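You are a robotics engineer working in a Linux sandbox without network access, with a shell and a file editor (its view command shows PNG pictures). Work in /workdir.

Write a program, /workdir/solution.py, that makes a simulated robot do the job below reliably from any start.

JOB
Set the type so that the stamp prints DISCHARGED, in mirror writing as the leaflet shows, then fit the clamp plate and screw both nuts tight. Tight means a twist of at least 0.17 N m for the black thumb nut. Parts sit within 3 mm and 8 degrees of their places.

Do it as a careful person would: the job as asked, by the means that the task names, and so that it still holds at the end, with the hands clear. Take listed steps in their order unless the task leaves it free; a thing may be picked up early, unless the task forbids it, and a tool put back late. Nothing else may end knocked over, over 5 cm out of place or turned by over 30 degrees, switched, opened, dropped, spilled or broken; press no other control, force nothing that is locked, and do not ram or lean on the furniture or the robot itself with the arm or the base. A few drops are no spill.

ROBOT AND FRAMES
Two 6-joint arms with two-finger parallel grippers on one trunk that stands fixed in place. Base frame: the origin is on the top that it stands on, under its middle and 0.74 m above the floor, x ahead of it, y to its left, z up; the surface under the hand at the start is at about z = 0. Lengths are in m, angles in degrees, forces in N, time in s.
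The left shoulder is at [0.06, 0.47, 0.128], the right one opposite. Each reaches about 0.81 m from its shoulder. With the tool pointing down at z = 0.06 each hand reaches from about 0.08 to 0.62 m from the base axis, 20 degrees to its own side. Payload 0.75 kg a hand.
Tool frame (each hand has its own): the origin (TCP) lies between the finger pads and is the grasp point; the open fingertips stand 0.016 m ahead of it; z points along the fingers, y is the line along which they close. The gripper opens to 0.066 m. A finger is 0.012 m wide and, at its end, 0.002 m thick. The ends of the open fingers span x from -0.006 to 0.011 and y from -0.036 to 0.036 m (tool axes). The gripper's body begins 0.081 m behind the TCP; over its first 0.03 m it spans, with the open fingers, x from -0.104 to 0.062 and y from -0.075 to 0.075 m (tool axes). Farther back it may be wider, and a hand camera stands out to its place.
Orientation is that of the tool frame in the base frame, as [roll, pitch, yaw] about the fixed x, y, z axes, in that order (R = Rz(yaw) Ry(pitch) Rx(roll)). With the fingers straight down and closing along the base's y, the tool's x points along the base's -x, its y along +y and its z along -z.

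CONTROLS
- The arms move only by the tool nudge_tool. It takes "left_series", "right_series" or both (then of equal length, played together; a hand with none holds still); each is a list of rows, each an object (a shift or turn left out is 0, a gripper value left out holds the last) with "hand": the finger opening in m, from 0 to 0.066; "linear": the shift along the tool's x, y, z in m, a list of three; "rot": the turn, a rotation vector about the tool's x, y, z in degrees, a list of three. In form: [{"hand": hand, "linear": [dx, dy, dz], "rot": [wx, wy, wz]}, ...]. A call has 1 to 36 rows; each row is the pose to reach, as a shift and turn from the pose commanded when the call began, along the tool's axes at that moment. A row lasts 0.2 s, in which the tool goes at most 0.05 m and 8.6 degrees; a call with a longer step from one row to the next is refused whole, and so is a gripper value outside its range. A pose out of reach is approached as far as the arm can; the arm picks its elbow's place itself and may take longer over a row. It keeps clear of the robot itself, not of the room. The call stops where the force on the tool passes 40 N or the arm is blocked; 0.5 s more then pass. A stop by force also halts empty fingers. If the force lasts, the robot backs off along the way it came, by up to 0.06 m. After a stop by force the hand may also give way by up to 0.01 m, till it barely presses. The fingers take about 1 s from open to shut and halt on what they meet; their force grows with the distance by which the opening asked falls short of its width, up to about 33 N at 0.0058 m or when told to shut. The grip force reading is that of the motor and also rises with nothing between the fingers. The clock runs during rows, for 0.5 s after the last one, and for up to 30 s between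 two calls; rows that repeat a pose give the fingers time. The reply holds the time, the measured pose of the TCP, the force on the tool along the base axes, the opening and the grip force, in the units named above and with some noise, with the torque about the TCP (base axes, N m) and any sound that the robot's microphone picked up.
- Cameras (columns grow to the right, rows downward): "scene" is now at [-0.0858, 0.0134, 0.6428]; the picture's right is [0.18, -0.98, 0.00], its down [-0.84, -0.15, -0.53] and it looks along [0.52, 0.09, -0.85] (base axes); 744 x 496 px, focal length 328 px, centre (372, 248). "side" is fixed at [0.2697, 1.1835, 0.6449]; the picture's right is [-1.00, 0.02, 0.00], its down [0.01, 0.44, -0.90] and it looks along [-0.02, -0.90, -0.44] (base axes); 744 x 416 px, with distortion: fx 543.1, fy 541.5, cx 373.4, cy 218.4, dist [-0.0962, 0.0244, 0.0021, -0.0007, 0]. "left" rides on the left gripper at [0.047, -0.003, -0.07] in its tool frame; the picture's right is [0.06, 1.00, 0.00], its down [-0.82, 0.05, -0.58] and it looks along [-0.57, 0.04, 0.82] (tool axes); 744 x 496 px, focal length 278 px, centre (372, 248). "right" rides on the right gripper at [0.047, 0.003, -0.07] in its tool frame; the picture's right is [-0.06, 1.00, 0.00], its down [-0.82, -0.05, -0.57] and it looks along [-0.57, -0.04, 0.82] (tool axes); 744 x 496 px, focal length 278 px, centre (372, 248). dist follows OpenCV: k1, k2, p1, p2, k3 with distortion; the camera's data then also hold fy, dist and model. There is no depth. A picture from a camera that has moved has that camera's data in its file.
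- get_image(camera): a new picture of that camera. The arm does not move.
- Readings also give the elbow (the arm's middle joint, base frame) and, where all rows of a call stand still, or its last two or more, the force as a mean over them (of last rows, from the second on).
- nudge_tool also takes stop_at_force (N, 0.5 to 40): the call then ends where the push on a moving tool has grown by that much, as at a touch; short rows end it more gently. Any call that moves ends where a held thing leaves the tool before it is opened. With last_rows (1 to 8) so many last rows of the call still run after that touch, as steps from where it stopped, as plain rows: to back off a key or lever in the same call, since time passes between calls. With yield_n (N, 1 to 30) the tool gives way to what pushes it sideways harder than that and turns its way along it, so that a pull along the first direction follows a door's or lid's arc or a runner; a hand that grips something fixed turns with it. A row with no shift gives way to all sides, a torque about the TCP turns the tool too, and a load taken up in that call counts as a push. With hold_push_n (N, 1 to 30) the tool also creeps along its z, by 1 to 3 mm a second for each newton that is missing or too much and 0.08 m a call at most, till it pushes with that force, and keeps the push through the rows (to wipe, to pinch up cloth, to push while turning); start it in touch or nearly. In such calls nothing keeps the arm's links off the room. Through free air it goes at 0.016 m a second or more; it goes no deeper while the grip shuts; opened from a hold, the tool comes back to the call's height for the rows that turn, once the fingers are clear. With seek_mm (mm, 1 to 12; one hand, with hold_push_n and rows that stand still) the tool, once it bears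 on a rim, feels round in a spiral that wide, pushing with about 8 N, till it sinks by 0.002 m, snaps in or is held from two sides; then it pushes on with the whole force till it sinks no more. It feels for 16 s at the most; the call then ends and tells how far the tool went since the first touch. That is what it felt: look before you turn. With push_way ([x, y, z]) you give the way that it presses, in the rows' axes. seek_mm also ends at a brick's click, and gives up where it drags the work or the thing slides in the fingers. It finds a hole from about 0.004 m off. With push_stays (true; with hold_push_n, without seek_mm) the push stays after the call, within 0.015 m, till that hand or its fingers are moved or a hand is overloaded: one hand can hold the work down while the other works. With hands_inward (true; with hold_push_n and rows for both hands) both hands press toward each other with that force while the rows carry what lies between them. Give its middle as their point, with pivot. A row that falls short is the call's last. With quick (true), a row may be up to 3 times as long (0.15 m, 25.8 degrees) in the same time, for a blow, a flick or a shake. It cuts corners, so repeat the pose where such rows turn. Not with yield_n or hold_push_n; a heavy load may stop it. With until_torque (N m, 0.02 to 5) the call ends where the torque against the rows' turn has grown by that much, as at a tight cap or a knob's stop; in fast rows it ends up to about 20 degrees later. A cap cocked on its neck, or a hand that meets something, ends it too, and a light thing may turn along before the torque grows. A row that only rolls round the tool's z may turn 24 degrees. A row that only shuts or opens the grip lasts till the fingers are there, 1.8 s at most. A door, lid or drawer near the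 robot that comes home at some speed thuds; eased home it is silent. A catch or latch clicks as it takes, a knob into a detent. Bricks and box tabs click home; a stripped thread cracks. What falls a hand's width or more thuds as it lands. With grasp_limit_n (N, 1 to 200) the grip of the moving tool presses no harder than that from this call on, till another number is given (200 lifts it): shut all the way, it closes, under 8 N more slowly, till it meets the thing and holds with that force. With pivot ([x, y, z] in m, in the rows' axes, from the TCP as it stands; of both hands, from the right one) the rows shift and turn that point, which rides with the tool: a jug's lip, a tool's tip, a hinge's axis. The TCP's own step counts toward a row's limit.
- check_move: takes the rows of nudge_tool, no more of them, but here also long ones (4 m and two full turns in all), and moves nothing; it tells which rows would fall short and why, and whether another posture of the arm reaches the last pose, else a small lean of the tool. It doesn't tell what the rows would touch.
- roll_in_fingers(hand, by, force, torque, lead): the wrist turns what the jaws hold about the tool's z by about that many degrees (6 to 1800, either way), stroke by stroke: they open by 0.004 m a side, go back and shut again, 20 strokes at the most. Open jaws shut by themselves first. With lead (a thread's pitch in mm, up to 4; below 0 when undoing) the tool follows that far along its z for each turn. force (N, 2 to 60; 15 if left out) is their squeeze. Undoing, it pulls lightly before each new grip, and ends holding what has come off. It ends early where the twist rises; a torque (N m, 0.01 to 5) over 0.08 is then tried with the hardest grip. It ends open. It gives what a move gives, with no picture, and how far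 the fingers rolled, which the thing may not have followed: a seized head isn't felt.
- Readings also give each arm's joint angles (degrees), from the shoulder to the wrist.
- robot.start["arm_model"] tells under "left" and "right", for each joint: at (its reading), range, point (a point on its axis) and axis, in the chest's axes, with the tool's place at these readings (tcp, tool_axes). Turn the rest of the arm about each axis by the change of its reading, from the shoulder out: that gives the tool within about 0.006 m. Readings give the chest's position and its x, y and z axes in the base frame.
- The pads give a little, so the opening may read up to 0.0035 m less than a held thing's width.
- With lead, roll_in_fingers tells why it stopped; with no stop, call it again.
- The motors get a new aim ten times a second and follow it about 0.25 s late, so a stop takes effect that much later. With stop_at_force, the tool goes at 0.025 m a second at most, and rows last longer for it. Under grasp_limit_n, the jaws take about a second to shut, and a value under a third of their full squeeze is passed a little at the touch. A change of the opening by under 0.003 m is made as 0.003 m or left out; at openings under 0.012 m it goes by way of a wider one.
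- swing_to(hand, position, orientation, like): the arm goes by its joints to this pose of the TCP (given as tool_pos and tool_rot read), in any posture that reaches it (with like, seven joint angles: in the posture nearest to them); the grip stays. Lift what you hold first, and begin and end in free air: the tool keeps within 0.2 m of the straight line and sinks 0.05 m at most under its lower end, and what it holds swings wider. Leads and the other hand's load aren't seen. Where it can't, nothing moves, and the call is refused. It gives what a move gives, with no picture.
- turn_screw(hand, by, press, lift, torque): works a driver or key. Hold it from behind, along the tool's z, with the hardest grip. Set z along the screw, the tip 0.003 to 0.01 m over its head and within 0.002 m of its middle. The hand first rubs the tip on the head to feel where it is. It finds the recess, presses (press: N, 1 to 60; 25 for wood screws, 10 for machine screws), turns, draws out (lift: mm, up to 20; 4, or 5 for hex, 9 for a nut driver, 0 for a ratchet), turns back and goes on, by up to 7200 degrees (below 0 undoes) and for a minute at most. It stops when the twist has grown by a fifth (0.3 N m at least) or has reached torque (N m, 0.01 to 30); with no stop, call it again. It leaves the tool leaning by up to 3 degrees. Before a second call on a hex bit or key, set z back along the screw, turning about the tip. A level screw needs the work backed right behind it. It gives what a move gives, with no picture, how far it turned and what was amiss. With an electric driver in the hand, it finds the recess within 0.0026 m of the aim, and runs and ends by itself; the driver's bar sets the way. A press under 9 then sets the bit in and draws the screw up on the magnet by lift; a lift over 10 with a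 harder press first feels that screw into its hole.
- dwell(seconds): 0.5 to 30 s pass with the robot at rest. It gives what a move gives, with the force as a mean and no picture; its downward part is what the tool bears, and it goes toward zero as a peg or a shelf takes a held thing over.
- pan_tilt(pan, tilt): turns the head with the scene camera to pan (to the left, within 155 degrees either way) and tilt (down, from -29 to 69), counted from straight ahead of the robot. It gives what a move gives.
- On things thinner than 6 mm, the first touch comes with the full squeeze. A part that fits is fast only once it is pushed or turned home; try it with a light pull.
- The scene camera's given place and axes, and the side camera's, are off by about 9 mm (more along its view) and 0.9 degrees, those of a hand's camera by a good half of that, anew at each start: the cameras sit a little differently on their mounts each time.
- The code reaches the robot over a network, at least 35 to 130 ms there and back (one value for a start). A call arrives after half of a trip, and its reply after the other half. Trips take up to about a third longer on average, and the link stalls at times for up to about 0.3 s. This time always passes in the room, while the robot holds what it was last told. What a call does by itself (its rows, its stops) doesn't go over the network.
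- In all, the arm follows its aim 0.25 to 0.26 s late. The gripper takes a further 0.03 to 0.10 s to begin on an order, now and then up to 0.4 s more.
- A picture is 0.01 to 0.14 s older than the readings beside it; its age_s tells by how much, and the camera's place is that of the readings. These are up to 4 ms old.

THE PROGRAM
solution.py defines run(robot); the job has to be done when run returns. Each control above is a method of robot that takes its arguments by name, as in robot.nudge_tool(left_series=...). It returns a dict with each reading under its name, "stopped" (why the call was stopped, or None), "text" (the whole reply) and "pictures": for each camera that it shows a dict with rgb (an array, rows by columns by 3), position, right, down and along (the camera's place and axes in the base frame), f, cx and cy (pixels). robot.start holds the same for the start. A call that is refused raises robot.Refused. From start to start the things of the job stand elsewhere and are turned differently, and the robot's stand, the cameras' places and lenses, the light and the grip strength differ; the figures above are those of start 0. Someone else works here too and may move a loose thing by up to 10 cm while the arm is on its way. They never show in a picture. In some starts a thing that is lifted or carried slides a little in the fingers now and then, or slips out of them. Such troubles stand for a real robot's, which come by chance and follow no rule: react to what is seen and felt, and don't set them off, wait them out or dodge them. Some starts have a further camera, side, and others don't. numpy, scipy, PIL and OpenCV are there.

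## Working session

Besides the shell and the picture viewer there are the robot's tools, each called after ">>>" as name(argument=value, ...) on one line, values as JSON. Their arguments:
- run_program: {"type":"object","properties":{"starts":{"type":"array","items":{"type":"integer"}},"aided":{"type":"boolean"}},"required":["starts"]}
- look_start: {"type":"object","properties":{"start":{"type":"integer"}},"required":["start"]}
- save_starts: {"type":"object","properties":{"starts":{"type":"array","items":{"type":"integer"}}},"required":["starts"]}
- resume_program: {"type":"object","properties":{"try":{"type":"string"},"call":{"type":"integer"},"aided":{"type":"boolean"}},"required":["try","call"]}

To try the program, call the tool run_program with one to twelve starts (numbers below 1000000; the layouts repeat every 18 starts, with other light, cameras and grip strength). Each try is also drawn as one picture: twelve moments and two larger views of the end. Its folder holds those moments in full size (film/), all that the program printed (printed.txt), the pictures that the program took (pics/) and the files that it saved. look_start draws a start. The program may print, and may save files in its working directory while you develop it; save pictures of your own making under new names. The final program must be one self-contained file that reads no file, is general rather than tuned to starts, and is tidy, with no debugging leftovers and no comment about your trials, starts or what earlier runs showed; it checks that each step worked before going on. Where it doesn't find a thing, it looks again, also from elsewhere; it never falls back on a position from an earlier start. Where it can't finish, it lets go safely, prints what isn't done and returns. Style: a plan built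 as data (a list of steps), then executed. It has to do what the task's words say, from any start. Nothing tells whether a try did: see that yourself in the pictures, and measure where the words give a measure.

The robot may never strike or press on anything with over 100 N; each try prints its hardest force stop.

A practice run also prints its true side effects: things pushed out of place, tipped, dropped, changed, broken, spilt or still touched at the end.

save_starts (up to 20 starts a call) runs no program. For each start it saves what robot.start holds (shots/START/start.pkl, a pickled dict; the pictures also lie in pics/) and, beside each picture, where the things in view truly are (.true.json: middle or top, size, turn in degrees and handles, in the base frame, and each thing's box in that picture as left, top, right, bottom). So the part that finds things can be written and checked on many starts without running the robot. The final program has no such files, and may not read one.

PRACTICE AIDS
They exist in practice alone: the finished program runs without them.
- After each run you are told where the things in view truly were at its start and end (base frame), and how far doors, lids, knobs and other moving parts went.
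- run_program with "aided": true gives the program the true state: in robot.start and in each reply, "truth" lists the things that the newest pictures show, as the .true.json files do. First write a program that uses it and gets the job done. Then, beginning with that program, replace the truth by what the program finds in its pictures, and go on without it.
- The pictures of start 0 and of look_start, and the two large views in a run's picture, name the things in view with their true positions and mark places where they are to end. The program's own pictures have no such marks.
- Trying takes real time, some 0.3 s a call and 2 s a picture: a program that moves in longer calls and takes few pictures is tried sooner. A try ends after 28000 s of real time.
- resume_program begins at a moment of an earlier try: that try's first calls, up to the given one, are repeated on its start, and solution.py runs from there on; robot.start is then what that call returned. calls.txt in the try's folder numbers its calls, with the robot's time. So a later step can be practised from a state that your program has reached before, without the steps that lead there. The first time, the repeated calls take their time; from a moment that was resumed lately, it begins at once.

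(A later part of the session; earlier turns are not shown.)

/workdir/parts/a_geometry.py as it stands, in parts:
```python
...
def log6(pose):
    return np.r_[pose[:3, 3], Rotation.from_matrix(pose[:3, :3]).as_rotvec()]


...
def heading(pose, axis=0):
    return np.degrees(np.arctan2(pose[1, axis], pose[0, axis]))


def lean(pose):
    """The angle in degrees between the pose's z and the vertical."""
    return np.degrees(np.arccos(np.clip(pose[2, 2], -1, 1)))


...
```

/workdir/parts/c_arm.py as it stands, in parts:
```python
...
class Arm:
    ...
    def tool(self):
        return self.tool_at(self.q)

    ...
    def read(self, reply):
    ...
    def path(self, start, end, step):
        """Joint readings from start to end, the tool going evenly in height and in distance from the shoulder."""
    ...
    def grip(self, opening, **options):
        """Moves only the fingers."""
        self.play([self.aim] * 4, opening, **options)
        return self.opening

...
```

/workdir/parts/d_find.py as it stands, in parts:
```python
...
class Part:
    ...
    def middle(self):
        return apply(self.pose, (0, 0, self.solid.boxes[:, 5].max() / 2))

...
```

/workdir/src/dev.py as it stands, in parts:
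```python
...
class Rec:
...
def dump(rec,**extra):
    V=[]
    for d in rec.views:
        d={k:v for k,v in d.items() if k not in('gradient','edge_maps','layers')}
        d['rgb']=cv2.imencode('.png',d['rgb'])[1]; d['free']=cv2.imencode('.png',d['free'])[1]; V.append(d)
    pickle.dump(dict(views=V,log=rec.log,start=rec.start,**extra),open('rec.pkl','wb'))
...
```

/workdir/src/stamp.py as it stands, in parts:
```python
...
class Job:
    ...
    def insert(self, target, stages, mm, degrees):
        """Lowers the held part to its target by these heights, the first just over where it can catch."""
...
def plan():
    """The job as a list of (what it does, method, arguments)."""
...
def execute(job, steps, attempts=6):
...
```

```bash
cd /workdir && cat parts/d_find.py parts/e_grips.py
```

```text
# ---------------------------------------------------------------- finding the loose parts

def arc(u, v, wide, high, start, end):
    angles = np.radians(np.linspace(start, end, 18))
    return list(zip(u + wide * np.cos(angles), v + high * np.sin(angles)))


# The strokes of the raised letters as (y, x) in a slug's frame: its origin under the foot, x to the letter's top.
STROKES = {
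    "A": [[(-3.6, -5.6), (0, 5.6), (3.6, -5.6)], [(-2.3, -2.2), (2.3, -2.2)]],
    "C": [arc(0, 0, 3.6, 5.6, 42, 318)],
    "D": [[(-3.6, -5.6), (-3.6, 5.6), *arc(-0.5, 0, 4.1, 5.6, 90, -90), (-3.6, -5.6)]],
    "E": [[(3.6, 5.6), (-3.6, 5.6), (-3.6, -5.6), (3.6, -5.6)], [(-3.6, 0), (2.2, 0)]],
    "G": [[*arc(0, 0, 3.6, 5.6, 42, 352), (0.5, -0.8)]],
    "H": [[(-3.6, -5.6), (-3.6, 5.6)], [(3.6, -5.6), (3.6, 5.6)], [(-3.6, 0), (3.6, 0)]],
    "I": [[(0, -5.6), (0, 5.6)], [(-2.2, 5.6), (2.2, 5.6)], [(-2.2, -5.6), (2.2, -5.6)]],
    "N": [[(-3.6, -5.6), (-3.6, 5.6), (3.6, -5.6), (3.6, 5.6)]],
    "R": [[(-3.6, -5.6), (-3.6, 5.6), *arc(0.4, 2.6, 3.2, 3, 90, -90), (-3.6, -0.4)], [(0, -0.4), (3.6, -5.6)]],
    "S": [[*arc(0, 2.8, 3.6, 2.8, 20, 270), *arc(0, -2.8, 3.6, 2.8, 90, -160)]],
    "T": [[(-3.6, 5.6), (3.6, 5.6)], [(0, 5.6), (0, -5.6)]],
}
SYMMETRIC = "HINS"
LETTER_Z = 29.0

SLUG = Solid([box((-11, 11), (-5.5, 5.5), (0, 8)), box((-8, 8), (-5.5, 5.5), (8, 27.5))], step=1.5)
NUT = Solid([box((-12, 12), (-12, 12), (0, 12), 0)], [ring(0, 0, 12, 11.8, 40), ring(0, 0, 12, 3.2, 12)])
PLATE = Solid([box((s * 8.6, s * 19), (-68, 68), (0, 5)) for s in (1, -1)]
              + [box((-19, 19), (s * 68, s * 110), (0, 5)) for s in (1, -1)],
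              [ring(0, s * STUD_Y, 5, 3.4) for s in (1, -1)])
SOLIDS = {"slug": SLUG, "nut": NUT, "plate": PLATE}
HOLDER_HULL = np.array(list(itertools.product((-19, 19), (-112, 112), (60, 80))))

# How a part can rest on level ground: its pose there, and the height of the outline that shows from above.
RESTS = [("slug", shift(z=5.5) @ turn(x=90) @ shift(z=-14), 11.0),
         ("slug", shift(z=10) @ turn(y=98.7) @ shift(z=-14), 18.0),
         ("nut", np.eye(4), 12.0)]
PLATE_HOME = shift(110, 0, 18)
# The levels on which parts are looked for, each with its ranges in x and y.
GROUNDS = [(BOARD_TOP, (-145, 185), (-360, 360)), (0, (-240, 280), (-470, 470)), (23, (70, 150), (-130, 130)),
           (SLOT_FLOOR, (-40, 40), (-130, 130)), (SLOT_RIM, (-40, 40), (-100, 100))]


class Part:
    """A loose part where it was last seen."""

    def __init__(self, kind, pose, letter=None):
        self.kind, self.pose, self.letter, self.solid = kind, pose, letter, SOLIDS[kind]
        self.score, self.fitted = 0.0, False

    def at(self, pose):
        return Part(self.kind, pose, self.letter)

    @property
    def corners(self):
        return apply(self.pose, [c for b in self.solid.boxes for c in itertools.product(b[0:6:3], b[1:6:3], b[2:6:3])])

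    @property
    def middle(self):
        return apply(self.pose, (0, 0, self.solid.boxes[:, 5].max() / 2))

    @property
    def upright(self):
        return lean(self.pose) < 30


def on_board(x, y, margin=0.0):
    return BOARD_X[0] + margin < x < BOARD_X[1] - margin and abs(y) < BOARD_Y - margin


def can_rest(x, y, ground):
    """Whether a part's middle can be at this place with a ground of this height under it."""
    if ground > 60:
        return abs(x) < 18 and (abs(y) < 78 if ground > SLOT_FLOOR else abs(y) < 112)
    if ground:
        return on_board(x, y, -4)
    return not on_board(x, y, -2) and not (x > 175 and abs(y) < 190)


def redness(view):
    red, green, blue = np.moveaxis(cv2.GaussianBlur(view.rgb.astype(np.float32), (0, 0), 0.5), 2, 0)
    return np.maximum((red - green - 1.5 * abs(green - blue)) / (red + 25), 0)


def top_view(views, x, y, z, scale):
    """The level z within the ranges x and y as seen from straight above, pieced together from the nearest views."""
    size = np.round(scale * np.r_[np.ptp(x), np.ptp(y)]).astype(int)
    xs, ys = ((np.arange(n) - (n - 1) / 2) / scale for n in size)
    xs, ys = np.float32(np.mean(x) + xs), np.float32(np.mean(y) - ys)
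    to_board = np.array([[1 / scale, 0, xs[0]], [0, -1 / scale, ys[0]], [0, 0, z], [0, 0, 1]])
    total, weights = np.zeros((size[1], size[0], 4), np.float32), np.zeros(size[::-1], np.float32)
    for view in views:
        if view.layers is None:
            view.layers = np.dstack([view.rgb.astype(np.float32), redness(view)])
        usable = np.pad(view.free[1:-1, 1:-1], 1)
        if z < 60:
            cv2.fillConvexPoly(usable, cv2.convexHull(view.project(HOLDER_HULL).astype(np.int32)), 0)
        lens = np.c_[view.focal * np.eye(3, 2), np.r_[(view.size - 1) / 2, 1]]
        warp = lens @ inv(view.pose)[:3] @ to_board
        layers, weight = (cv2.warpPerspective(a, warp, size, flags=cv2.INTER_LINEAR | cv2.WARP_INVERSE_MAP)
                          for a in (view.layers, np.minimum(cv2.distanceTransform(usable, cv2.DIST_L2, 3), 12)))
        eye = np.float32(view.pose[:3, 3])
        nearness = 4e4 / ((xs - eye[0]) ** 2 + (ys[:, None] - eye[1]) ** 2 + (eye[2] - np.float32(z)) ** 2)
        ahead = warp[2, 0] * np.arange(size[0]) + warp[2, 1] * np.arange(size[1])[:, None] + warp[2, 2] > 0
        weight *= weight * nearness ** 4 * ahead
        total += layers * weight[..., None]
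        weights += weight
    total /= weights[..., None] + 1e-9
    top = View(total[..., :3], 1e4 * scale, shift(np.mean(x), np.mean(y), z + 1e4) @ turn(x=180))
    top.free = cv2.erode(np.uint8(weights > 0.01), np.ones((5, 5)))
    top.layers = total
    return top


def summits(values, radius, least, count):
    """The pixels of the highest local maxima."""
    rows, columns = np.nonzero((values >= cv2.dilate(values, np.ones((2 * radius + 1,) * 2))) & (values > least))
    return np.c_[columns, rows][np.argsort(-values[rows, columns])[:count]]


def letter_template(letter, yaw):
    """A letter from above on 40 x 40 pixels of half a millimetre, with zero mean and unit norm."""
    canvas = np.zeros((160, 160), np.float32)
    for stroke in STROKES[letter]:
        points = np.array(stroke)[:, ::-1] @ turn(z=yaw)[:2, :2].T * (8, -8) + 79.5
        cv2.polylines(canvas, [np.round(points * 16).astype(np.int32)], False, 1, 17, shift=4)
    canvas = cv2.GaussianBlur(canvas, (0, 0), 4).reshape(40, 4, 40, 4).mean((1, 3)).ravel()
    return (canvas - canvas.mean()) / norm(canvas - canvas.mean())


READINGS = [(letter, yaw) for letter in STROKES for yaw in range(0, 180 if letter in SYMMETRIC else 360, 6)]
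TEMPLATES = np.array([letter_template(*reading) for reading in READINGS])


def read_letter(views, x, y, z):
    """The letter near this point: the slug's pose, the letter, how well it fits and its lead over other readings."""
    top = top_view(views, (x - 14, x + 14), (y - 14, y + 14), z, 2)
    windows = np.lib.stride_tricks.sliding_window_view(top.layers[..., 3], (40, 40)).reshape(-1, 1600)
    windows = windows - windows.mean(1, keepdims=True)
    matches = windows @ TEMPLATES.T / np.sqrt((windows ** 2).sum(1, keepdims=True) + 0.1)
    window, best = np.unravel_index(matches.argmax(), matches.shape)
    letter, yaw = READINGS[best]
    rivals = [k for k, (other, turned) in enumerate(READINGS)
              if other != letter or abs(wrap(turned - yaw, 180 if letter in SYMMETRIC else 360)) > 40]
    pose = shift(x + (window % 17 - 8) / 2, y - (window // 17 - 8) / 2, z - LETTER_Z) @ turn(z=yaw)
    return pose, letter, matches.max(), matches.max() - matches[:, rivals].max()


def best_views(views, point, count):
    """The nearest views that show the surroundings of a point."""
    if len(views) == 1:
        return views
    around = point + np.array([(0, 0, 0), (10, 0, 0), (-10, 0, 0), (0, 10, 0), (0, -10, 0)])
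    showing = [view for view in views if view.shows(view.project(around)).sum() >= 4
               and not hidden(BOARD.boxes, view.pose[:3, 3], around[:1])[0]]
    return sorted(showing, key=lambda view: norm(view.pose[:3, 3] - point))[:count]


def fit_resting(part, views, mm=2.0, degrees=6.0, stages=((5, 2), (3, 1), (3, 0.6)), count=3):
    """Refines the pose of a part that rests on something level."""
    carry = adjoint(inv(part.pose) @ shift(*part.middle))
    covariance = carry @ spread((mm, mm, 0.5), (0.7, 0.7, degrees)) @ carry.T
    sightings = [(part.solid, view) for view in best_views(views, part.middle, count)]
    part.pose, part.score, _ = fit(sightings, part.pose, covariance, stages)
    return part


def upright_slug(views, x, y, ground):
    pose, letter, match, lead = read_letter(views, x, y, ground + LETTER_Z)
    if match < 0.78:
        return None
    slug = fit_resting(Part("slug", pose, letter if lead > 0.035 else None), views, 0.7, 3, ((3, 1), (3, 0.6)))
    slug.score += match - 0.6
    return slug if slug.score > 0.55 else None


def outline_matches(top, solid, rest, yaws):
    """For each pixel of a top view: how well a solid's outline fits there at best, and at which yaw."""
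    maps = np.pad(top.edge_map(1.3), ((0, 0), (25, 25), (25, 25)))
    (width, height), middle = top.size, top.pose[:2, 3]
    best, turned = np.full((height, width), -1, np.float32), np.zeros((height, width), np.float32)
    blank = View(np.zeros((51, 51, 3)), top.focal, top.pose)
    for yaw in yaws:
        _, pixels, normals = blank.edges(solid, shift(*middle) @ turn(z=yaw) @ rest)
        directions = np.round(np.arctan2(normals[:, 1], normals[:, 0]) / np.pi * 8).astype(int) % 8
        total = np.zeros_like(best)
        for direction, (u, v) in zip(directions, np.round(pixels).astype(int)):
            total += maps[direction, v:v + height, u:u + width]
        total /= len(pixels)
        turned[total > best] = yaw
        best = np.maximum(best, total)
    return best, turned


def red_tip(slug, views):
    """How much redder a lying slug is at its letter's end than at its foot."""
    ends = [apply(slug.pose, list(itertools.product(range(-6, 7), (-4, -2, 0, 2, 4), (z, z + 1)))) for z in (28.5, -2)]
    differences = [0.0]
    for view in best_views(views, slug.middle, 6):
        pixels = [np.clip(view.project(end) + 0.5, 0, view.size - 1).astype(int) for end in ends]
        letter, foot = (np.percentile(view.layers[p[:, 1], p[:, 0], 3], 85) for p in pixels)
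        differences.append(letter - foot)
    return max(differences) + min(differences)


def resting_parts(views, ground, kind, rest, height):
    """The parts that rest on one ground in one way, found by their outline."""
    level, x, y = ground
    top = top_view(views, x, y, level + height, 1)
    flips = (0, 180) if kind == "slug" else (0,)
    matches, turned = outline_matches(top, SOLIDS[kind], rest, range(0, 360, 10) if kind == "slug" else [0])
    places = [(top.on_level(p, level + height)[:2], turned[p[1], p[0]]) for p in summits(matches, 6, 0.1, 400)]
    for (place, yaw), flip in itertools.product([p for p in places if can_rest(*p[0], level)][:25], flips):
        part = fit_resting(Part(kind, shift(*place, level) @ turn(z=yaw + flip) @ rest), views)
        if kind == "slug" and part.score > 0.3:
            red = red_tip(part, views)
            like_fixture = level > 20 or min(norm(place - pocket) for pocket in POCKETS) < 14
            part.score += np.clip(red, -0.15, 0.1) - 0.25 * (like_fixture and red < 0.12)
        if part.score > (0.5 if kind == "slug" else 0.45):
            yield part


def find_parts(views, known=()):
    """All slugs and nuts that the views show, other than the known ones."""
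    found = []
    for ground in GROUNDS:
        level, x, y = ground
        top = top_view(views, x, y, level + LETTER_Z, 1)
        strokes = cv2.morphologyEx(top.layers[..., 3], cv2.MORPH_TOPHAT, np.ones((6, 6)))
        places = [top.on_level(pixel, level + LETTER_Z)[:2]
                  for pixel in summits(cv2.GaussianBlur(strokes, (0, 0), 4.5), 7, 0.012, 60)]
        found += [upright_slug(views, *place, level) for place in places if can_rest(*place, level)]
        for rest in RESTS:
            found += resting_parts(views, ground, *rest)
    parts = list(known)
    for part in sorted(filter(None, found), key=lambda part: -part.score):
        if all(other.kind == "plate" or norm(part.middle - other.middle) > (11 if part.letter else 15) for other in parts):
            parts.append(part)
    return parts[len(known):]


def find_plate(views):
    """The clamp plate on its supports, on the board, on the table or on the holder, or None."""
    searches = [(PLATE_HOME, 12, range(-6, 7, 3))]
    searches += [(shift(0, 0, z), 12, range(-6, 7, 3)) for z in (COLLAR_TOP, STUD_TOP, SLOT_FLOOR + 30)]
    searches += [(shift(x, y, z), 70, range(0, 180, 5)) for z in (BOARD_TOP, PLATE_HOME[2, 3], 2)
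                 for x, y in itertools.product((-90, 40, 170), (0, -140, 140, -280, 280))]
    best = None
    for count, (centre, reach, yaws) in enumerate(searches):
        x, y, z = centre[:3, 3]
        top = top_view(views, (x - 190, x + 190), (y - 190, y + 190), z + 5, 1)
        moves = shifts(*[np.arange(-reach, reach + 1, 2)] * 2, 0)
        guess = max((scan(PLATE, top, centre @ turn(z=yaw), moves) for yaw in yaws), key=lambda guess: guess[0])[1]
        plate = fit_resting(Part("plate", guess), views, degrees=2, count=5)
        if brass_share(plate, top) > 0.5 and (best is None or plate.score > best.score):
            best = plate
        if best and best.score > 0.55 and count in (0, 3):
            break
    return best if best and best.score > 0.4 else None


def brass_share(plate, top):
    """How much of the plate's face is yellow in a top view."""
    face = apply(plate.pose, list(itertools.product((-14, 14), range(-104, 105, 8), (5,))))
    pixels = np.clip(top.project(face) + 0.5, 0, top.size - 1).astype(int)
    red, green, blue = top.rgb[pixels[:, 1], pixels[:, 0]].T
    return np.mean((green - blue > 0.25 * red) & (green - blue > 0.8 * (red - green)))


# ---------------------------------------------------------------- room for the gripper, and ways to hold a part

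def grid(x, y, z, step):
    return list(itertools.product(*(np.linspace(*r, int(np.ptp(r) / step) + 2 - (r[0] == r[1])) for r in (x, y, z))))


FINGER_POINTS = np.array([p for d in (0, 4, 8, 13, 19, 26, 34, 42) for p in
                          grid((-1.2 - 0.364 * d, 8.6 + 0.2 * d), (0, 1.7 + 0.444 * d), (FINGER_TIP - d,) * 2, 7)]
                         + grid((-22, 18), (10, 42), (-60, -30), 14))
BODY_POINTS = np.array(grid((-35, 35), (-75, 75), (-90, -62), 16) + grid((-104, -50), (-25, 25), (-130, -86), 20)
                       + grid((40, 55), (-11, 11), (-90, -74), 20) + grid((-35, 35), (-35, 35), (-235, -115), 36))
FIXTURES = np.array([box(BOARD_X, (-BOARD_Y, BOARD_Y), (-20, BOARD_TOP)), box((-999, 999), (-999, 999), (-50, 0)),
                     box((-21, 21), (-112, 112), (0, SLOT_FLOOR)), box((-16, 16), (-70, 70), (0, SLOT_RIM))]
                    + [box((x - 14.6, x + 14.6), (y - 9.1, y + 9.1), (0, 13)) for x, y in POCKETS]
                    + [b for s in (1, -1) for b in (box((-30, 30), (s * 73, s * 117), (0, 64)),
                                                    box((-5, 5), (s * 93, s * 103), (0, STUD_TOP)),
                                                    box((83, 137), (s * 54, s * 66), (0, 18)),
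                                                    box((106, 114), (s * 186, s * 194), (0, 18)))]
                    + [box((160 + 0.68 * z, 370), (-222, 222), (0, z + 20)) for z in range(0, 260, 20)])


def distances(points, boxes):
    """Each point's signed distance from the nearest box."""
    outside = np.maximum(boxes[:, :3] - points[:, None], points[:, None] - boxes[:, 3:6])
    return (norm(np.maximum(outside, 0), axis=2) + np.minimum(outside.max(2), 0)).min(1)


def clearance(tool, opening, parts):
    """The room that is left round the gripper beyond a margin that grows with the distance from its tips."""
    fingers = FINGER_POINTS + (0, opening / 2, 0)
    local = np.vstack([fingers, fingers * (1, -1, 1), BODY_POINTS])
    points = apply(tool, local)
    near = (FIXTURES[:, :3] < points.max(0) + 15).all(1) & (FIXTURES[:, 3:6] > points.min(0) - 15).all(1)
    near[1] = True
    room = distances(points, FIXTURES[near])
    for part in parts:
        if part.kind == "plate" or norm(part.middle - tool[:3, 3]) < 220:
            boxes = part.solid.boxes + (0, 0, 0, 0, 0, 2.5 * (part.kind == "slug"), 0)
            room = np.minimum(room, distances(apply(inv(part.pose), points), boxes))
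    return (room - 1 - 0.04 * (FINGER_TIP - local[:, 2])).min()


class Grip:
    """An arm's hold on a part: the part's pose in the tool frame, and the part's axis along which the jaws close."""

    def __init__(self, arm, part, tool, axis, width, play):
        self.arm, self.part, self.axis, self.width, self.opening = arm, part, axis, width, width + play
        self.held = inv(tool) @ part.pose

    def tool_for(self, pose):
        return pose @ inv(self.held)

    def close_on(self, pose):
        """Takes a part's pose in the tool frame and squares and centres it as the closing jaws do."""
        axis = pose[:3, self.axis] * np.sign(pose[1, self.axis])
        middle = self.part.at(pose).middle
        square = exp6(np.r_[0, 0, 0, np.cross(axis, (0, 1, 0)) * (self.part.kind != "nut")])
        self.held = shift(*middle * (1, 0, 1)) @ square @ shift(*-middle) @ pose


def holds(part, pitches):
    """Tool poses on a part, the plainest first, each with the closing axis, the width and the play of the jaws."""
    ground = part.corners[:, 2].min()
    if part.kind == "plate":
        for flip in (0, 180):
            yield part.pose @ hanging(0, 0, FINGER_TIP - 3, flip - 90), 0, 38, 10
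    elif part.kind == "nut":
        for play, yaw in itertools.product((10, 6), range(0, 360, 20)):
            yield hanging(*part.middle[:2], ground + 3.5 + FINGER_TIP, yaw), 0, 24, play
    else:
        for pitch, play, (axis, width), flip in itertools.product(pitches, (10, 6), enumerate((16, 11, 30)), (0, 180)):
            if abs(part.pose[2, axis]) > 0.4:
                continue
            for height in (24.25,) if part.upright else (15,) if axis == 2 else (19, 23):
                pinch = apply(part.pose, (0, 0, height))
                tool = hanging(*pinch, heading(part.pose, axis) - 90 + flip, pitch)
                tool = tool @ shift(-0.3 if part.upright and abs(pitch) < 25 else -3, 0, -9)
                lowest = apply(tool, [(-1.2, 0, FINGER_TIP), (8.6, 0, FINGER_TIP)])[:, 2].min()
                yield shift(z=max(0, ground + 2 - lowest)) @ tool, axis, width, play


def free_spots(parts, near):
    """Places on the board and the table with room to put a part, the nearest first."""
    spots = [(x, y, BOARD_TOP * on_board(x, y)) for x in range(-175, 240, 15) for y in range(-405, 406, 15)
             if on_board(x, y, 20) or not on_board(x, y, -40)]
    above = np.array(spots) + (0, 0, 0.5)
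    room = np.minimum(distances(above, FIXTURES[2:4]) - 25, distances(above, FIXTURES[4:]))
    for part in parts:
        room = np.minimum(room, distances(apply(inv(part.pose), above), part.solid.boxes) - 14)
    costs = norm(above[:, :2] - near[:2], axis=1) - 6 * np.minimum(room, 35) + 120 * (above[:, 2] < 5)
    return [spots[k] for k in np.argsort(costs) if room[k] > 19]
```

```bash
cd /workdir && cat parts/f_job.py parts/g_run.py src/dev.py tools/build.py
```

```text
# ---------------------------------------------------------------- the job

PLAIN_PITCHES = (0, -10, 10, -20, 20, -30, 30)
SETTING_PITCHES = (0, -10, -20)
RAISING_PITCHES = (33, -52, -46, 38, -56, 28)
NUT_TORQUE = 0.25


def slot_pose(index):
    return shift(0, (index - 4.5) * SLOT_PITCH, SLOT_FLOOR)


def same_letter(pose, letter):
    """The slug poses that print the same as this one."""
    return [pose, pose @ turn(z=180)] if letter in SYMMETRIC else [pose]


class Job:
    def __init__(self, robot):
        self.robot = robot
        self.arms = {side: Arm(robot, side) for side in SIDES}
        self.parking, self.away = {}, None
        self.parts, self.grip = [], None
        self.holder = np.eye(4)
        self.surveys = 0

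    # getting to know the arms and the table

    def clear_view(self):
        """Parks both arms beside the board and finds it with the scene camera."""
        for side, sign in zip(SIDES, (1, -1)):
            arm = self.arms[side]
            arm.synchronise()
            arm.move(arm.base @ hanging(300, 470 * sign, 280), opening=66)
            self.parking[side] = arm.q
        for pan, tilt in ((0, 58), (12, 50), (-12, 64)):
            self.robot.pan_tilt(pan=pan, tilt=tilt)
            board, score = board_in_scene(self.robot.get_image(camera="scene")["pictures"]["scene"])
            if score > 0.45:
                for arm in self.arms.values():
                    arm.base = arm.base_prior = inv(shift(*board[:2, 3]) @ turn(z=heading(board)))
                return
        raise Failed("the board is not to be seen")

    def calibrate(self, side):
        """Finds the arm's joint offsets and its camera's mount from pictures of the board and the fingers."""
        arm, sign, views = self.use(self.arms[side]), 1 if side == "left" else -1, []
        arm.sightings, arm.finger_sightings = [], []
        for x, y, z, yaw, pitch in ((20, 220, 200, 0, 0), (0, 120, 210, -45, 10), (0, 200, 220, -95, 0),
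                                    (-30, 180, 180, 40, -12), (40, 170, 190, -60, -10)):
            poses = [hanging(x, sign * (y + out), z, sign * yaw, pitch) for out in range(0, 200, 25)]
            pose = next((pose for pose in poses if arm.solve(pose) is not None), None)
            if pose is not None:
                arm.travel(pose, opening=66)
                views.append(arm.snap())
        if len(views) < 3 or not arm.see_fingers(views):
            raise Failed(f"the {side} camera does not show its fingers")
        for view in views:
            arm.place(view, lost=True)
        if len(arm.sightings) < 3:
            raise Failed(f"the {side} camera does not show the board")

    def use(self, arm):
        """Parks the other arm."""
        if self.away not in (None, arm):
            self.park()
        self.away = arm
        return arm

    def park(self):
        if self.away:
            self.away.travel(self.away.tool_at(self.parking[self.away.side]))
        self.away = None

    def look(self, arm):
        if self.grip:
            self.grip.part.pose = arm.tool @ self.grip.held
        return arm.place(arm.snap(), self.parts)

    def look_down(self, x, y, z, yaws):
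        """A picture whose clear upper part shows this place, taken by the nearer arm that reaches it."""
        for arm in sorted(self.arms.values(), key=lambda arm: norm(arm.shoulder[:2] - (x, y))):
            for out, yaw, pitch in itertools.product(range(0, 200, 20), yaws, (0, -15)):
                pose = hanging(x + out, y, z, yaw * np.sign(arm.shoulder[1]), pitch)
                if norm((pose[:3, 3] - arm.shoulder)[:2]) < 210:
                    continue
                if arm.solve(pose) is not None and clearance(pose, 66, self.parts) > 5:
                    self.use(arm).travel(pose, opening=66)
                    return [self.look(arm)]
                if out > 0 and norm((pose[:3, 3] - arm.shoulder)[:2]) > 300:
                    break
        return []

    def survey(self):
        """Looks over the whole board and the table round it, from other places each time."""
        x, y, yaw = ((10, 0, -90), (-45, 30, -75), (70, -25, -100))[self.surveys % 3]
        self.surveys += 1
        strips = [385, 315, 245, 175, 105, 35, -35, -105, -175, -245, -315, -385]
        if self.away is self.arms["right"]:
            strips.reverse()
        self.parts = [part for part in self.parts if part.fitted]
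        views = [view for strip in strips for view in self.look_down(x, strip + y, 150, (yaw, yaw + 25))]
        self.parts += find_parts(views, self.parts)
        if not any(part.kind == "plate" for part in self.parts):
            self.parts += filter(None, [find_plate(views)])

    # planning

    def others(self, part):
        return [other for other in self.parts if other is not part]

    def reaches(self, arm, tool):
        if norm((tool[:3, 3] - arm.shoulder)[:2]) < 110 or arm.solve(tool) is None:
            return False
        return arm.solve(shift(z=55) @ tool, 2) is not None and arm.over(tool) is not None

    def grips(self, part, others, pitches, least, suits=lambda grip: True):
        """The grips on a part that an arm reaches and that leave the least room asked for."""
        arms = sorted(self.arms.values(), key=lambda arm: abs(norm((arm.shoulder - part.middle)[:2]) - 300))
        for tool, *jaws in holds(part, pitches):
            grips = [grip for grip in (Grip(arm, part, tool, *jaws) for arm in arms) if suits(grip)]
            if grips and clearance(tool, grips[0].opening, others) > least:
                yield from (grip for grip in grips if self.reaches(grip.arm, tool))

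    def deliveries(self, part, others, targets, least=0.0):
        """The grips that take the part straight to one of the target poses, each with that pose."""
        def target_for(grip):
            for target in targets:
                tool = grip.tool_for(target)
                if part.kind == "slug" and (grip.axis != 0 or tool[1, 0] < 0.5):
                    continue
                if self.reaches(grip.arm, tool) and (part.kind != "nut" or abs(grip.arm.solve(tool)[5]) < 0.6):
                    return target
            return None

        if part.upright or part.kind != "slug":
            for grip in self.grips(part, others, SETTING_PITCHES, least, lambda grip: target_for(grip) is not None):
                yield grip, target_for(grip)

    def spot_for(self, grip, rest, others, useful, patience=400):
        """A pose, resting in this way, in which the grip can leave its part and from which the job goes on."""
        options = itertools.product(free_spots(others, grip.part.middle), range(0, 360, 30))
        for spot, yaw in itertools.islice(options, 12 * patience):
            pose = shift(*spot) @ turn(z=yaw) @ rest
            tool = grip.tool_for(pose)
            from_base = norm((tool[:3, 3] - grip.arm.shoulder)[:2]), norm(apply(inv(grip.arm.base), spot)[:2])
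            if not (230 < from_base[0] < 540 and from_base[1] > 170) or grip.arm.solve(tool, 10) is None:
                continue
            if clearance(tool, grip.opening, others) > 0.2 and self.reaches(grip.arm, tool) and useful(pose):
                return pose
        return None

    def detours(self, part, targets, least):
        """The grips that bring the part nearer to a direct delivery, each with the pose to leave it in."""
        others = self.others(part)

        def delivers(pose):
            return not targets or next(self.deliveries(part.at(pose), others, targets, 1.0), None) is not None

        def raisings(lying, room):
            return self.grips(lying, others, RAISING_PITCHES, room,
                              lambda grip: grip.axis < 2 and clearance(grip.tool_for(shift(-500)), 26, []) > 0)

        if part.upright or part.kind != "slug":
            rest = np.eye(4) if part.upright else turn(x=180) @ shift(z=-2 * part.solid.boxes[0, 5] / 2)
            choices = [(self.grips(part, others, PLAIN_PITCHES, least), rest, delivers)]
        else:
            rest = RESTS[0][1] if abs(part.pose[2, 1]) > 0.7 else RESTS[1][1]
            if rest[2, :2] @ part.pose[2, :2] < 0:
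                rest = rest @ turn(z=180)
            choices = [(raisings(part, least), np.eye(4), lambda pose: True),
                       (self.grips(part, others, PLAIN_PITCHES, least), rest,
                        lambda pose: next(raisings(part.at(pose), 0.5), None) is not None)]
        for grips, rest, useful in choices:
            for grip in itertools.islice(grips, 6):
                pose = self.spot_for(grip, rest, others, useful)
                if pose is not None:
                    yield grip, pose

    def first_allowed(self, plans):
        for grip, pose in itertools.islice(plans, 8):
            tool = grip.tool_for(grip.part.pose)
            if self.use(grip.arm).allows(shift(z=55) @ tool, tool):
                return grip, pose
        return None

    def fetch(self, part, targets):
        """Gets the part into a grip that can bring it to one of the targets, moving it first if need be."""
        for _ in range(4):
            for least in (0.3, -1.5, -4.0):
                plan = targets and self.first_allowed(self.deliveries(part, self.others(part), targets, least))
                if plan:
                    self.take(plan[0])
                    return plan[1]
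                plan = self.first_allowed(self.detours(part, targets, least))
                if plan:
                    self.take(plan[0])
                    self.put_down(plan[1])
                    break
            else:
                break
            if not targets and part.upright:
                return None
        raise Failed(f"there is no way to take a {part.kind}")

    # handling

    def see_resting(self, part, views):
        """Checks that the part is where it was, and measures it again."""
        seen = fit_resting(part.at(part.pose), views, stages=((8, 3), (5, 2), (3, 1), (3, 0.6)))
        if seen.score < 0.28 or norm(seen.middle - part.middle) > 6:
            raise Failed(f"a {part.kind} is not where it was")
        part.pose, part.score = seen.pose, seen.score

    def take(self, grip):
        arm, part, views = self.use(grip.arm), grip.part, []
        for height in (55, 22):
            go = arm.move if views else arm.travel
            go(shift(z=height) @ grip.tool_for(part.pose), opening=grip.opening)
            views.append(self.look(arm))
            self.see_resting(part, views)
        tool = grip.tool_for(part.pose)
        arm.settle(shift(z=22) @ tool, mm=(0.8, 1.0, 2.0), degrees=1.5, tries=4)
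        if arm.lower(tool, step=4) > 5:
            raise Failed(f"the fingers do not get down round a {part.kind}")
        if not arm.adrift:
            arm.settle(tool, mm=(1.0, 1.5, 1.3), degrees=2.0, tries=2)
        closed_at = arm.tool
        if not -3.5 < arm.grip(0) - grip.width < 1.5:
            raise Failed(f"the jaws did not close on a {part.kind}")
        grip.close_on(inv(closed_at) @ part.pose)
        self.grip = grip
        arm.move(shift(z=35) @ tool, step=8)

    def see_held(self):
        """Measures how the part sits in the fingers. Gives the view."""
        grip = self.grip
        if abs(grip.arm.opening - grip.width) > 4:
            raise Failed(f"a {grip.part.kind} has slipped out of the fingers")
        view = self.look(grip.arm)
        pinch = view.tool @ shift(z=9)
        expected = view.tool @ grip.held
        carry = adjoint(inv(expected) @ pinch)
        sighting = [(grip.part.solid, view)]
        pose, score, _ = fit(sighting, expected, carry @ spread((0.8, 0.15, 0.8), (0.3, 1.5, 0.3)) @ carry.T, FINE)
        slides = pinch @ shifts(np.arange(-8, 8.1, 0.5), 0, np.arange(-5, 12.1, 0.5)) @ inv(pinch)
        guesses = [scan(grip.part.solid, view, pinch @ turn(y=tip) @ inv(pinch) @ expected, slides, 1.3)
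                   for tip in range(-24, 25, 3)]
        for _, guess in sorted(guesses, key=lambda guess: -guess[0])[:3]:
            slid, better, _ = fit(sighting, guess, carry @ spread((2, 0.15, 2), (0.3, 4, 0.3)) @ carry.T, FINE)
            if better > score + 0.12:
                pose, score = slid, better - 0.12
        grip.held, grip.part.pose, grip.part.score = inv(view.tool) @ pose, pose, score
        return view

    def let_go(self):
        """Opens the jaws and lifts them clear."""
        grip, arm = self.grip, self.grip.arm
        grip.part.pose = arm.tool @ grip.held
        arm.grip(grip.opening)
        self.grip = None
        arm.move(shift(z=45) @ arm.tool, step=8)
        arm.sag = np.zeros(6)

    def put_down(self, pose):
        """Leaves the held part in this pose, and looks at it there."""
        grip, arm, part = self.grip, self.grip.arm, self.grip.part
        arm.travel(shift(z=35) @ grip.tool_for(pose))
        self.see_held()
        if not self.reaches(arm, grip.tool_for(pose)) or clearance(grip.tool_for(pose), grip.opening, self.others(part)) < -4:
            raise Failed(f"a {part.kind} has turned in the fingers")
        arm.move(shift(z=8) @ grip.tool_for(pose), step=8)
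        arm.lower(shift(z=-1) @ grip.tool_for(pose), step=2, force=10)
        self.let_go()
        part.pose = shift(*(part.middle - part.at(pose).middle) * (1, 1, 0)) @ pose
        views = [self.look(arm)]
        if part.kind == "slug" and part.upright and not part.letter:
            for yaw in (-90, 0):
                views += self.look_down(*part.middle[:2], 105, (yaw, yaw + 45))
            seen = upright_slug(views, *part.middle[:2], pose[2, 3])
            if not (seen and seen.letter):
                raise Failed("a slug's letter cannot be read")
            part.pose, part.letter = seen.pose, seen.letter
        else:
            self.see_resting(part, views)

    def see_holder(self, view):
        """The holder's pose as this view shows it: it has a little play in its cradle."""
        holder, score, _ = fit([(HOLDER, view.without(self.parts))], self.holder,
                               spread((0.5, 0.5, 0.2), (0.1, 0.1, 0.2)), FINE)
        return holder if score > 0.4 else self.holder

    def aim_at(self, target):
        """The tool pose that has the held part at a pose on the holder, by one picture of both."""
        view = self.see_held()
        return self.grip.arm.tool @ inv(view.tool) @ self.see_holder(view) @ target @ inv(self.grip.held)

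    def insert(self, target, stages, mm, degrees):
        """Lowers the held part to its target by these heights, the first just over where it can catch."""
        grip, arm = self.grip, self.grip.arm
        arm.travel(shift(z=stages[0] + 22) @ grip.tool_for(target))
        arm.move(shift(z=stages[0] + 1.5) @ self.aim_at(target), step=5)
        for x, y in ((0, 0), (0, 0), (0, 0.6), (0, -0.6), (0.6, 0), (-0.6, 0), (0, 1.2), (0, -1.2)):
            goal = shift(x, y) @ self.aim_at(target)
            arm.settle(shift(z=stages[0]) @ goal, mm, degrees, point=grip.held[:3, 3])
            if all(arm.lower(shift(z=height - 1) @ goal, step=2) < 2.6 for height in stages[1:]):
                return
            arm.move(shift(z=stages[0] + 1) @ goal, step=3)
        raise Failed(f"a {grip.part.kind} does not go into its place")

    # the steps

    def loose(self, kind):
        return [part for part in self.parts if part.kind == kind and not part.fitted]

    def set_letter(self, index):
        letter, slot = WORD[index], slot_pose(index)
        for part in self.loose("slug"):
            if part.middle[2] > 60 or (not part.letter and not any(p.letter == letter for p in self.loose("slug"))):
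                self.fetch(part, [])
        slugs = [part for part in self.loose("slug") if part.letter == letter]
        if not slugs:
            raise Failed(f"no slug with {letter} is to be seen")
        slug = slugs[0]
        target = self.fetch(slug, same_letter(slot, letter))
        self.insert(target, (11, 6, 0), (0.35, 0.45, 1.2), 1.0)
        self.let_go()
        seen = fit_resting(slug.at(target), [self.look(self.away)], 0.7, 2)
        if seen.score < 0.25 or norm(seen.middle - slug.at(target).middle) > 2.5:
            raise Failed(f"the {letter} does not sit in its slot")
        slug.pose, slug.fitted = target, True

    def recover(self):
        """Puts down what is still held, lifts the hand clear and looks over everything again."""
        arm = self.away
        if arm is None:
            return
        if self.grip and abs(arm.opening - self.grip.width) < 4:
            part = self.grip.part
            arm.move(shift(z=max(0, 120 - arm.tool[2, 3])) @ arm.tool, step=10)
            for rest in [np.eye(4)] + [rest @ turn(z=flip) for kind, rest, _ in RESTS if kind == part.kind for flip in (0, 180)]:
                pose = self.spot_for(self.grip, rest, self.others(part), lambda pose: True, 60)
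                if pose is not None:
                    self.put_down(pose)
                    break
        self.grip = None
        arm.grip(arm.opening + 10)
        arm.move(shift(z=45 * (arm.tool[2, 3] < 130)) @ arm.tool, step=10)


def plan():
    """The job as a list of (what it does, method, arguments)."""
    return [("find the board", Job.clear_view, ()),
            *[(f"calibrate the {side} arm", Job.calibrate, (side,)) for side in SIDES],
            ("find the parts", Job.survey, ()),
            *[(f"set letter {index + 1}, {letter}", Job.set_letter, (index,)) for index, letter in enumerate(WORD)],
            ("take the hands clear", Job.park, ())]


def execute(job, steps, attempts=6):
    for number, (name, step, arguments) in enumerate(steps):
        for attempt in range(attempts):
            try:
                if attempt:
                    job.recover()
                    if job.surveys:
                        job.survey()
                step(job, *arguments)
                break
            except (Failed, job.robot.Refused) as trouble:
                print(f"{name}: {trouble}")
        else:
            print("Not done:", "; ".join(name for name, _, _ in steps[number:]))
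            return False
    return True


def run(robot):
    execute(Job(robot), plan())
import pickle,time,sys,traceback,cv2,numpy as np
import stamp
np.set_printoptions(precision=2,suppress=True,linewidth=190)
class Rec:
    def __init__(s,robot):
        s._r=robot; s.start=robot.start; s.Refused=robot.Refused; s.n=0; s.log=[]; s.truth={}; s.views=[]; s.tag=''
    def __getattr__(s,name):
        f=getattr(s._r,name)
        def call(**kw):
            s.n+=1
            r=f(**kw)
            if name=='get_image': s.last_truth=r.get('truth')
            s.log.append((s.n,name,{k:v for k,v in kw.items() if 'series' not in k},{k:v for k,v in r.items() if k not in('pictures','truth')}))
            return r
        return call
REC=None
_snap=stamp.Arm.snap
def snap(a):
    v=_snap(a); v.side=a.side; v.n=a.robot.n; v.tag=a.robot.tag; v.truth=a.robot.last_truth
    a.robot.views.append(v.__dict__)
    for d in a.robot.views[-40:-39]: d['old']=True
    return v
stamp.Arm.snap=snap
def dump(rec,**extra):
    V=[]
    for d in rec.views:
        d={k:v for k,v in d.items() if k not in('gradient','edge_maps','layers')}
        d['rgb']=cv2.imencode('.png',d['rgb'])[1]; d['free']=cv2.imencode('.png',d['free'])[1]; V.append(d)
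    pickle.dump(dict(views=V,log=rec.log,start=rec.start,**extra),open('rec.pkl','wb'))
def view_of(d):
    v=stamp.View(cv2.imdecode(d['rgb'],-1),d['focal'],d['pose']); v.free=cv2.imdecode(d['free'],-1)
    for k in d:
        if k not in('rgb','free'): setattr(v,k,d[k])
    return v
def load(run): return pickle.load(open(f'/workdir/runs/{run}/rec.pkl','rb'))

def truths(R):
    out={}
    for th in [d['truth'] for d in R['views']]+[R['scene']['truth']]:
        for t in th or []:
            if 'slug' in t['name'] or 'nut' in t['name']:
                p=np.array(t['centre'])*1e3-R['H']; n=t['name'].split()[1].upper() if 'slug' in t['name'] else 'nut'
                if abs(p[1])<500: out[n,round(p[0]/8),round(p[1]/8)]=(n,p,t['yaw']+90,t['tilt'])
    L=[]
    for o in out.values():
        if all(np.linalg.norm(o[1]-l[1])>5 for l in L): L.append(o)
    return L
import glob,sys
src=''.join(open(f).read() for f in sorted(glob.glob('/workdir/parts/*.py')))
open('/workdir/src/stamp.py','w').write(src)
if 'final' in sys.argv: open('/workdir/solution.py','w').write(src)
```

View /workdir/start0/pics/000_scene.png

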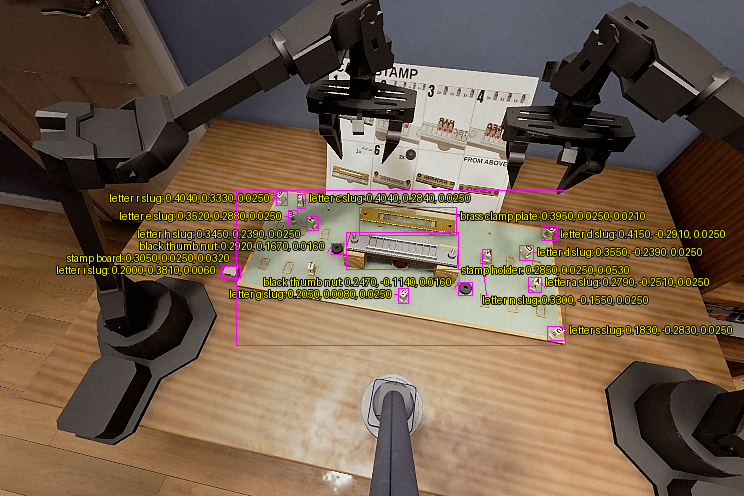

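```bash
cd /workdir && cat /tmp/ev.py; cat solution.py; ls runs; cat tools/mont.py tools/plot.py
```

```text
import sys; sys.path[:0]=['tools','src']
from dev import *; from stamp import *; from plot import grid
for run in sys.argv[1:]:
    R=load(run); V=[view_of(d) for d in R['views']]; t=time.time(); F=find_parts(V); t1=time.time(); P=find_plate(V); TR=truths(R); out=[]
    for n,p,yaw,tilt in TR:
        near=[f for f in F if norm((f.middle-p))<3 and (tilt or n=='nut' or f.letter==n)]
        if len(near)!=1: out.append(('miss',n,tilt))
    for f in F:
        if all(norm(f.middle-t[1])>=3 for t in TR): out.append(('false',f.kind,f.letter,round(f.score,2),f.middle.round()))
    print(run,len(F),round(t1-t,1),round(time.time()-t1,1),out,np.sort([f.score for f in F])[:4],P and (log6(P.pose),P.score))
import sys; sys.path.insert(0,'/workdir/src')
from stamp import *
import dev
def run(robot):
    rob=dev.Rec(robot); extra={}
    try: go(rob,extra)
    finally: dev.dump(rob,**extra)
def go(rob,extra):
    A={h:Arm(rob,h) for h in SIDES}; S=dict(left=1,right=-1)
    for h,a in A.items(): a.synchronise(); a.move(hanging(300,470*S[h],280)); a.park=a.q
    r=rob.get_image(camera='scene'); B,sc=board_in_scene(r['pictures']['scene']); th=r['truth']; extra['scene']=dict(pic=r['pictures']['scene'],truth=th)
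    H=np.r_[np.round((B[:2,3]-[35,25])/50)*50+[35,25],0]; extra['H']=H
    for h,a in A.items():
        s=S[h]; a.base=a.base_prior=inv(shift(*B[:2,3])@turn(z=heading(B))); V=[]
        for p in (hanging(20,220*s,200),hanging(0,120*s,210,-45*s,10),hanging(0,200*s,220,-100*s)): a.travel(p); V.append(a.snap())
        ok=a.see_fingers(V)
        for v in V: a.place(v,lost=True)
        rob.tag='strip'; skip=[]
        for y in (-30,30,100,170,240,310,380):
            for x in range(10,200,20):
                p=hanging(x,y*s,150,-90*s)
                if norm((p[:3,3]-a.shoulder)[:2])>210: break
            if a.solve(p) is None: skip.append(y); continue
            a.travel(p); V.append(a.look())
        rob.tag=''
        print(h,ok,round(min(v.score for v in V),2),skip)
        a.travel(a.tool_at(a.park))
002_start0
003_start0
003_start5
004_start0
005_start0
005_start10
005_start11
005_start4
006_start10
007_start0
007_start11
007_start4
008_start3
009_start3
010_start3
011_start1
012_start1
012_start10
012_start11
012_start13
012_start16
012_start4
012_start8
import sys,cv2,numpy as np,argparse
a=argparse.ArgumentParser(); a.add_argument('out'); a.add_argument('files',nargs='+'); a.add_argument('-c',type=int,default=2); a.add_argument('-s',type=float,default=1); a.add_argument('--crop',default=None); a.add_argument('--flip',action='store_true')
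a=a.parse_args()
ims=[]
for f in a.files:
    im=cv2.imread(f)
    if a.crop:
        x0,y0,x1,y1=map(int,a.crop.split(',')); im=im[y0:y1,x0:x1]
    if a.flip: im=im[::-1,::-1]
    im=cv2.resize(im,None,fx=a.s,fy=a.s,interpolation=cv2.INTER_CUBIC if a.s>1 else cv2.INTER_AREA)
    cv2.putText(im,f.split('/')[-1][:-4],(3,14),0,0.5,(255,0,255),1)
    ims.append(im)
h=max(i.shape[0] for i in ims); w=max(i.shape[1] for i in ims)
n=(len(ims)+a.c-1)//a.c
o=np.zeros((n*h,a.c*w,3),np.uint8)
for k,im in enumerate(ims): o[k//a.c*h:k//a.c*h+im.shape[0],k%a.c*w:k%a.c*w+im.shape[1]]=im
cv2.imwrite(a.out,o)
import cv2,numpy as np
COL=[(0,0,255),(0,160,0),(255,0,0),(0,160,220),(200,0,200),(160,160,0),(0,0,0)]
def panel(series,title='',w=480,h=220,xy=False):
    im=np.full((h,w,3),255,np.uint8)
    S=[(np.arange(len(s)),np.array(s,float)) if not xy else (np.array(s[0],float),np.array(s[1],float)) for s in series]
    x0=min(s[0].min() for s in S);x1=max(s[0].max() for s in S);y0=min(s[1].min() for s in S);y1=max(s[1].max() for s in S)
    X=lambda x:(50+(x-x0)/(x1-x0+1e-12)*(w-60)); Y=lambda y:(h-15-(y-y0)/(y1-y0+1e-12)*(h-35))
    for y in np.linspace(y0,y1,5):
        cv2.line(im,(50,int(Y(y))),(w,int(Y(y))),(220,220,220)); cv2.putText(im,'%.3g'%y,(1,int(Y(y))+4),0,.38,(0,0,0))
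    cv2.putText(im,'%.3g'%x0,(50,h-2),0,.38,(0,0,0));cv2.putText(im,'%.3g'%x1,(w-40,h-2),0,.38,(0,0,0))
    for k,(x,y) in enumerate(S):
        P=np.c_[X(x),Y(y)].astype(np.int32)
        if xy!='dots': cv2.polylines(im,[P],False,COL[k%7],1,cv2.LINE_AA)
        for p in P: cv2.circle(im,tuple(map(int,p)),2,COL[k%7],-1)
    cv2.putText(im,title,(55,12),0,.45,(0,0,0))
    return im
def grid(ims,c):
    h=max(i.shape[0] for i in ims); w=max(i.shape[1] for i in ims); n=(len(ims)+c-1)//c
    o=np.zeros((n*h,c*w,3),np.uint8)
    for k,im in enumerate(ims):
        if im.ndim==2: im=cv2.cvtColor(im,cv2.COLOR_GRAY2BGR)
        o[k//c*h:k//c*h+im.shape[0],k%c*w:k%c*w+im.shape[1]]=im
    return o
```

```bash
cd /workdir && python - <<'E'
import re
p='parts/d_find.py'; s=open(p).read()
s=s.replace("""            part.score += np.clip(red, -0.15, 0.1) - 0.25 * (like_fixture and red < 0.12)
""","""            part.score += np.clip(red, -0.15, 0.1) - like_fixture * (0.25 if red < 0.12 else 0.08)
""")
s=s.replace("""        if all(other.kind == "plate" or norm(part.middle - other.middle) > (11 if part.letter else 15) for other in parts):
""","""        gaps = [(part.middle - other.middle) * (1, 1, 0.3) for other in parts if other.kind != "plate"]
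        if all(norm(gap) > (11 if part.letter and abs(gap[2]) < 1 else 16) for gap in gaps):
""")
open(p,'w').write(s)
E
cat >> src/dev.py <<'E'

# ---- tracing
def brief(x):
    if isinstance(x,stamp.Part): return f"<{x.kind} {x.letter} {x.middle.round(1)} hd{stamp.heading(x.pose):.0f} ln{stamp.lean(x.pose):.0f} s{x.score:.2f}>"
    if isinstance(x,stamp.Grip): return f"<grip {x.arm.side} ax{x.axis} op{x.opening} {brief(x.part)} held {tw(x.held)}>"
    if isinstance(x,stamp.Arm): return x.side
    if isinstance(x,stamp.View): return f"<view n{x.n} s{getattr(x,'score',0):.2f}>"
    if isinstance(x,np.ndarray) and x.shape==(4,4): return f"P{x[:3,3].round(1)}h{stamp.heading(x):.0f}l{stamp.lean(x):.0f}"
    if isinstance(x,(list,tuple)): return '['+' '.join(brief(y) for y in x)+']'
    if isinstance(x,(float,np.floating)): return f'{x:.2f}'
    return str(x)[:60]
def tw(p):
    t=stamp.log6(p); return np.r_[t[:3],np.degrees(t[3:])].round(1)
DEPTH=[0]
def trace(cls,name,after=None,before=True):
    f=getattr(cls,name)
    def g(s,*a,**k):
        rob=s.robot; t0=time.process_time()
        if before: print(' '*DEPTH[0]+f"[{rob.n}] {name} "+' '.join(brief(x) for x in a))
        DEPTH[0]+=1; old=rob.tag; rob.tag=name
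        try: r=f(s,*a,**k)
        finally: DEPTH[0]-=1; rob.tag=old
        if after: print(' '*DEPTH[0]+f"[{rob.n}] {name} -> {after(s,r,*a)}"+(f" cpu{time.process_time()-t0:.0f}" if time.process_time()-t0>3 else ''))
        return r
    setattr(cls,name,g)
def instrument():
    J=stamp.Job; A=stamp.Arm
    trace(J,'calibrate',lambda s,r,side:f"off {np.degrees(s.arms[side].offsets).round(1)} n{len(s.arms[side].sightings)}",False)
    trace(J,'survey',lambda s,r:'\n    '+'\n    '.join(brief(p) for p in s.parts if not p.fitted),False)
    trace(J,'set_letter',lambda s,r,i:f"t={s.away.reply['t']:.0f}")
    trace(J,'fetch',lambda s,r,*a:brief(r)); trace(J,'take'); trace(J,'put_down'); trace(J,'recover')
    trace(J,'see_resting',lambda s,r,p,v:brief(p)+brief(v[-1]),False)
    trace(J,'see_held',lambda s,r:f"{tw(s.grip.held)} s{s.grip.part.score:.2f} w{s.grip.arm.opening:.1f} "+brief(r),False)
    trace(J,'see_holder',lambda s,r,v:tw(r),False)
    trace(A,'lower',lambda s,r,*a:f"{r:.1f} {s.reply['stopped']} F{s.force.round(1)} err{(s.tool[:3,3]-a[0][:3,3]).round(1)}",False)
    trace(A,'settle',lambda s,r,*a:f"{r} {tw(inv(a[0])@s.tool)}",False)
    trace(A,'allows',lambda s,r,*a:r,False)
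    for n in ('check_type','fit_plate','screw_nut','check_all'):
        if hasattr(J,n): trace(J,n,lambda s,r,*a:'ok')
from numpy.linalg import inv,norm
def state(job):
    d={k:v for k,v in job.__dict__.items() if k!='robot'}; return d
def main(robot,steps=None,attempts=None):
    instrument(); rob=Rec(robot); job=stamp.Job(rob)
    try: stamp.execute(job,steps or stamp.plan(),**({'attempts':attempts} if attempts else {}))
    except Exception: traceback.print_exc(file=sys.stdout)
    finally: dump(rob)
E
cat > solution.py <<'E'
import sys; sys.path.insert(0,'/workdir/src')
import dev,stamp
def run(robot): dev.main(robot,stamp.plan()[:7],2)
E
python tools/build.py; OMP_NUM_THREADS=1 python /tmp/ev.py 012_start8 012_start10 012_start16
```

```text
012_start8 14 13.5 0.2 [] [0.6  0.67 0.68 0.72] (array([110.44,   0.48,  17.67,  -0.  ,  -0.02,  -0.  ]), np.float64(0.652877823452095))
012_start10 14 13.5 0.2 [] [0.61 0.63 0.69 0.84] (array([110.4 ,  -0.06,  17.72,  -0.  ,  -0.02,  -0.  ]), np.float64(0.6771777038453473))
012_start16 14 14.2 0.2 [] [0.64 0.69 0.79 0.98] (array([110.44,  -0.44,  17.7 ,   0.  ,  -0.02,   0.  ]), np.float64(0.6681952782046966))
```

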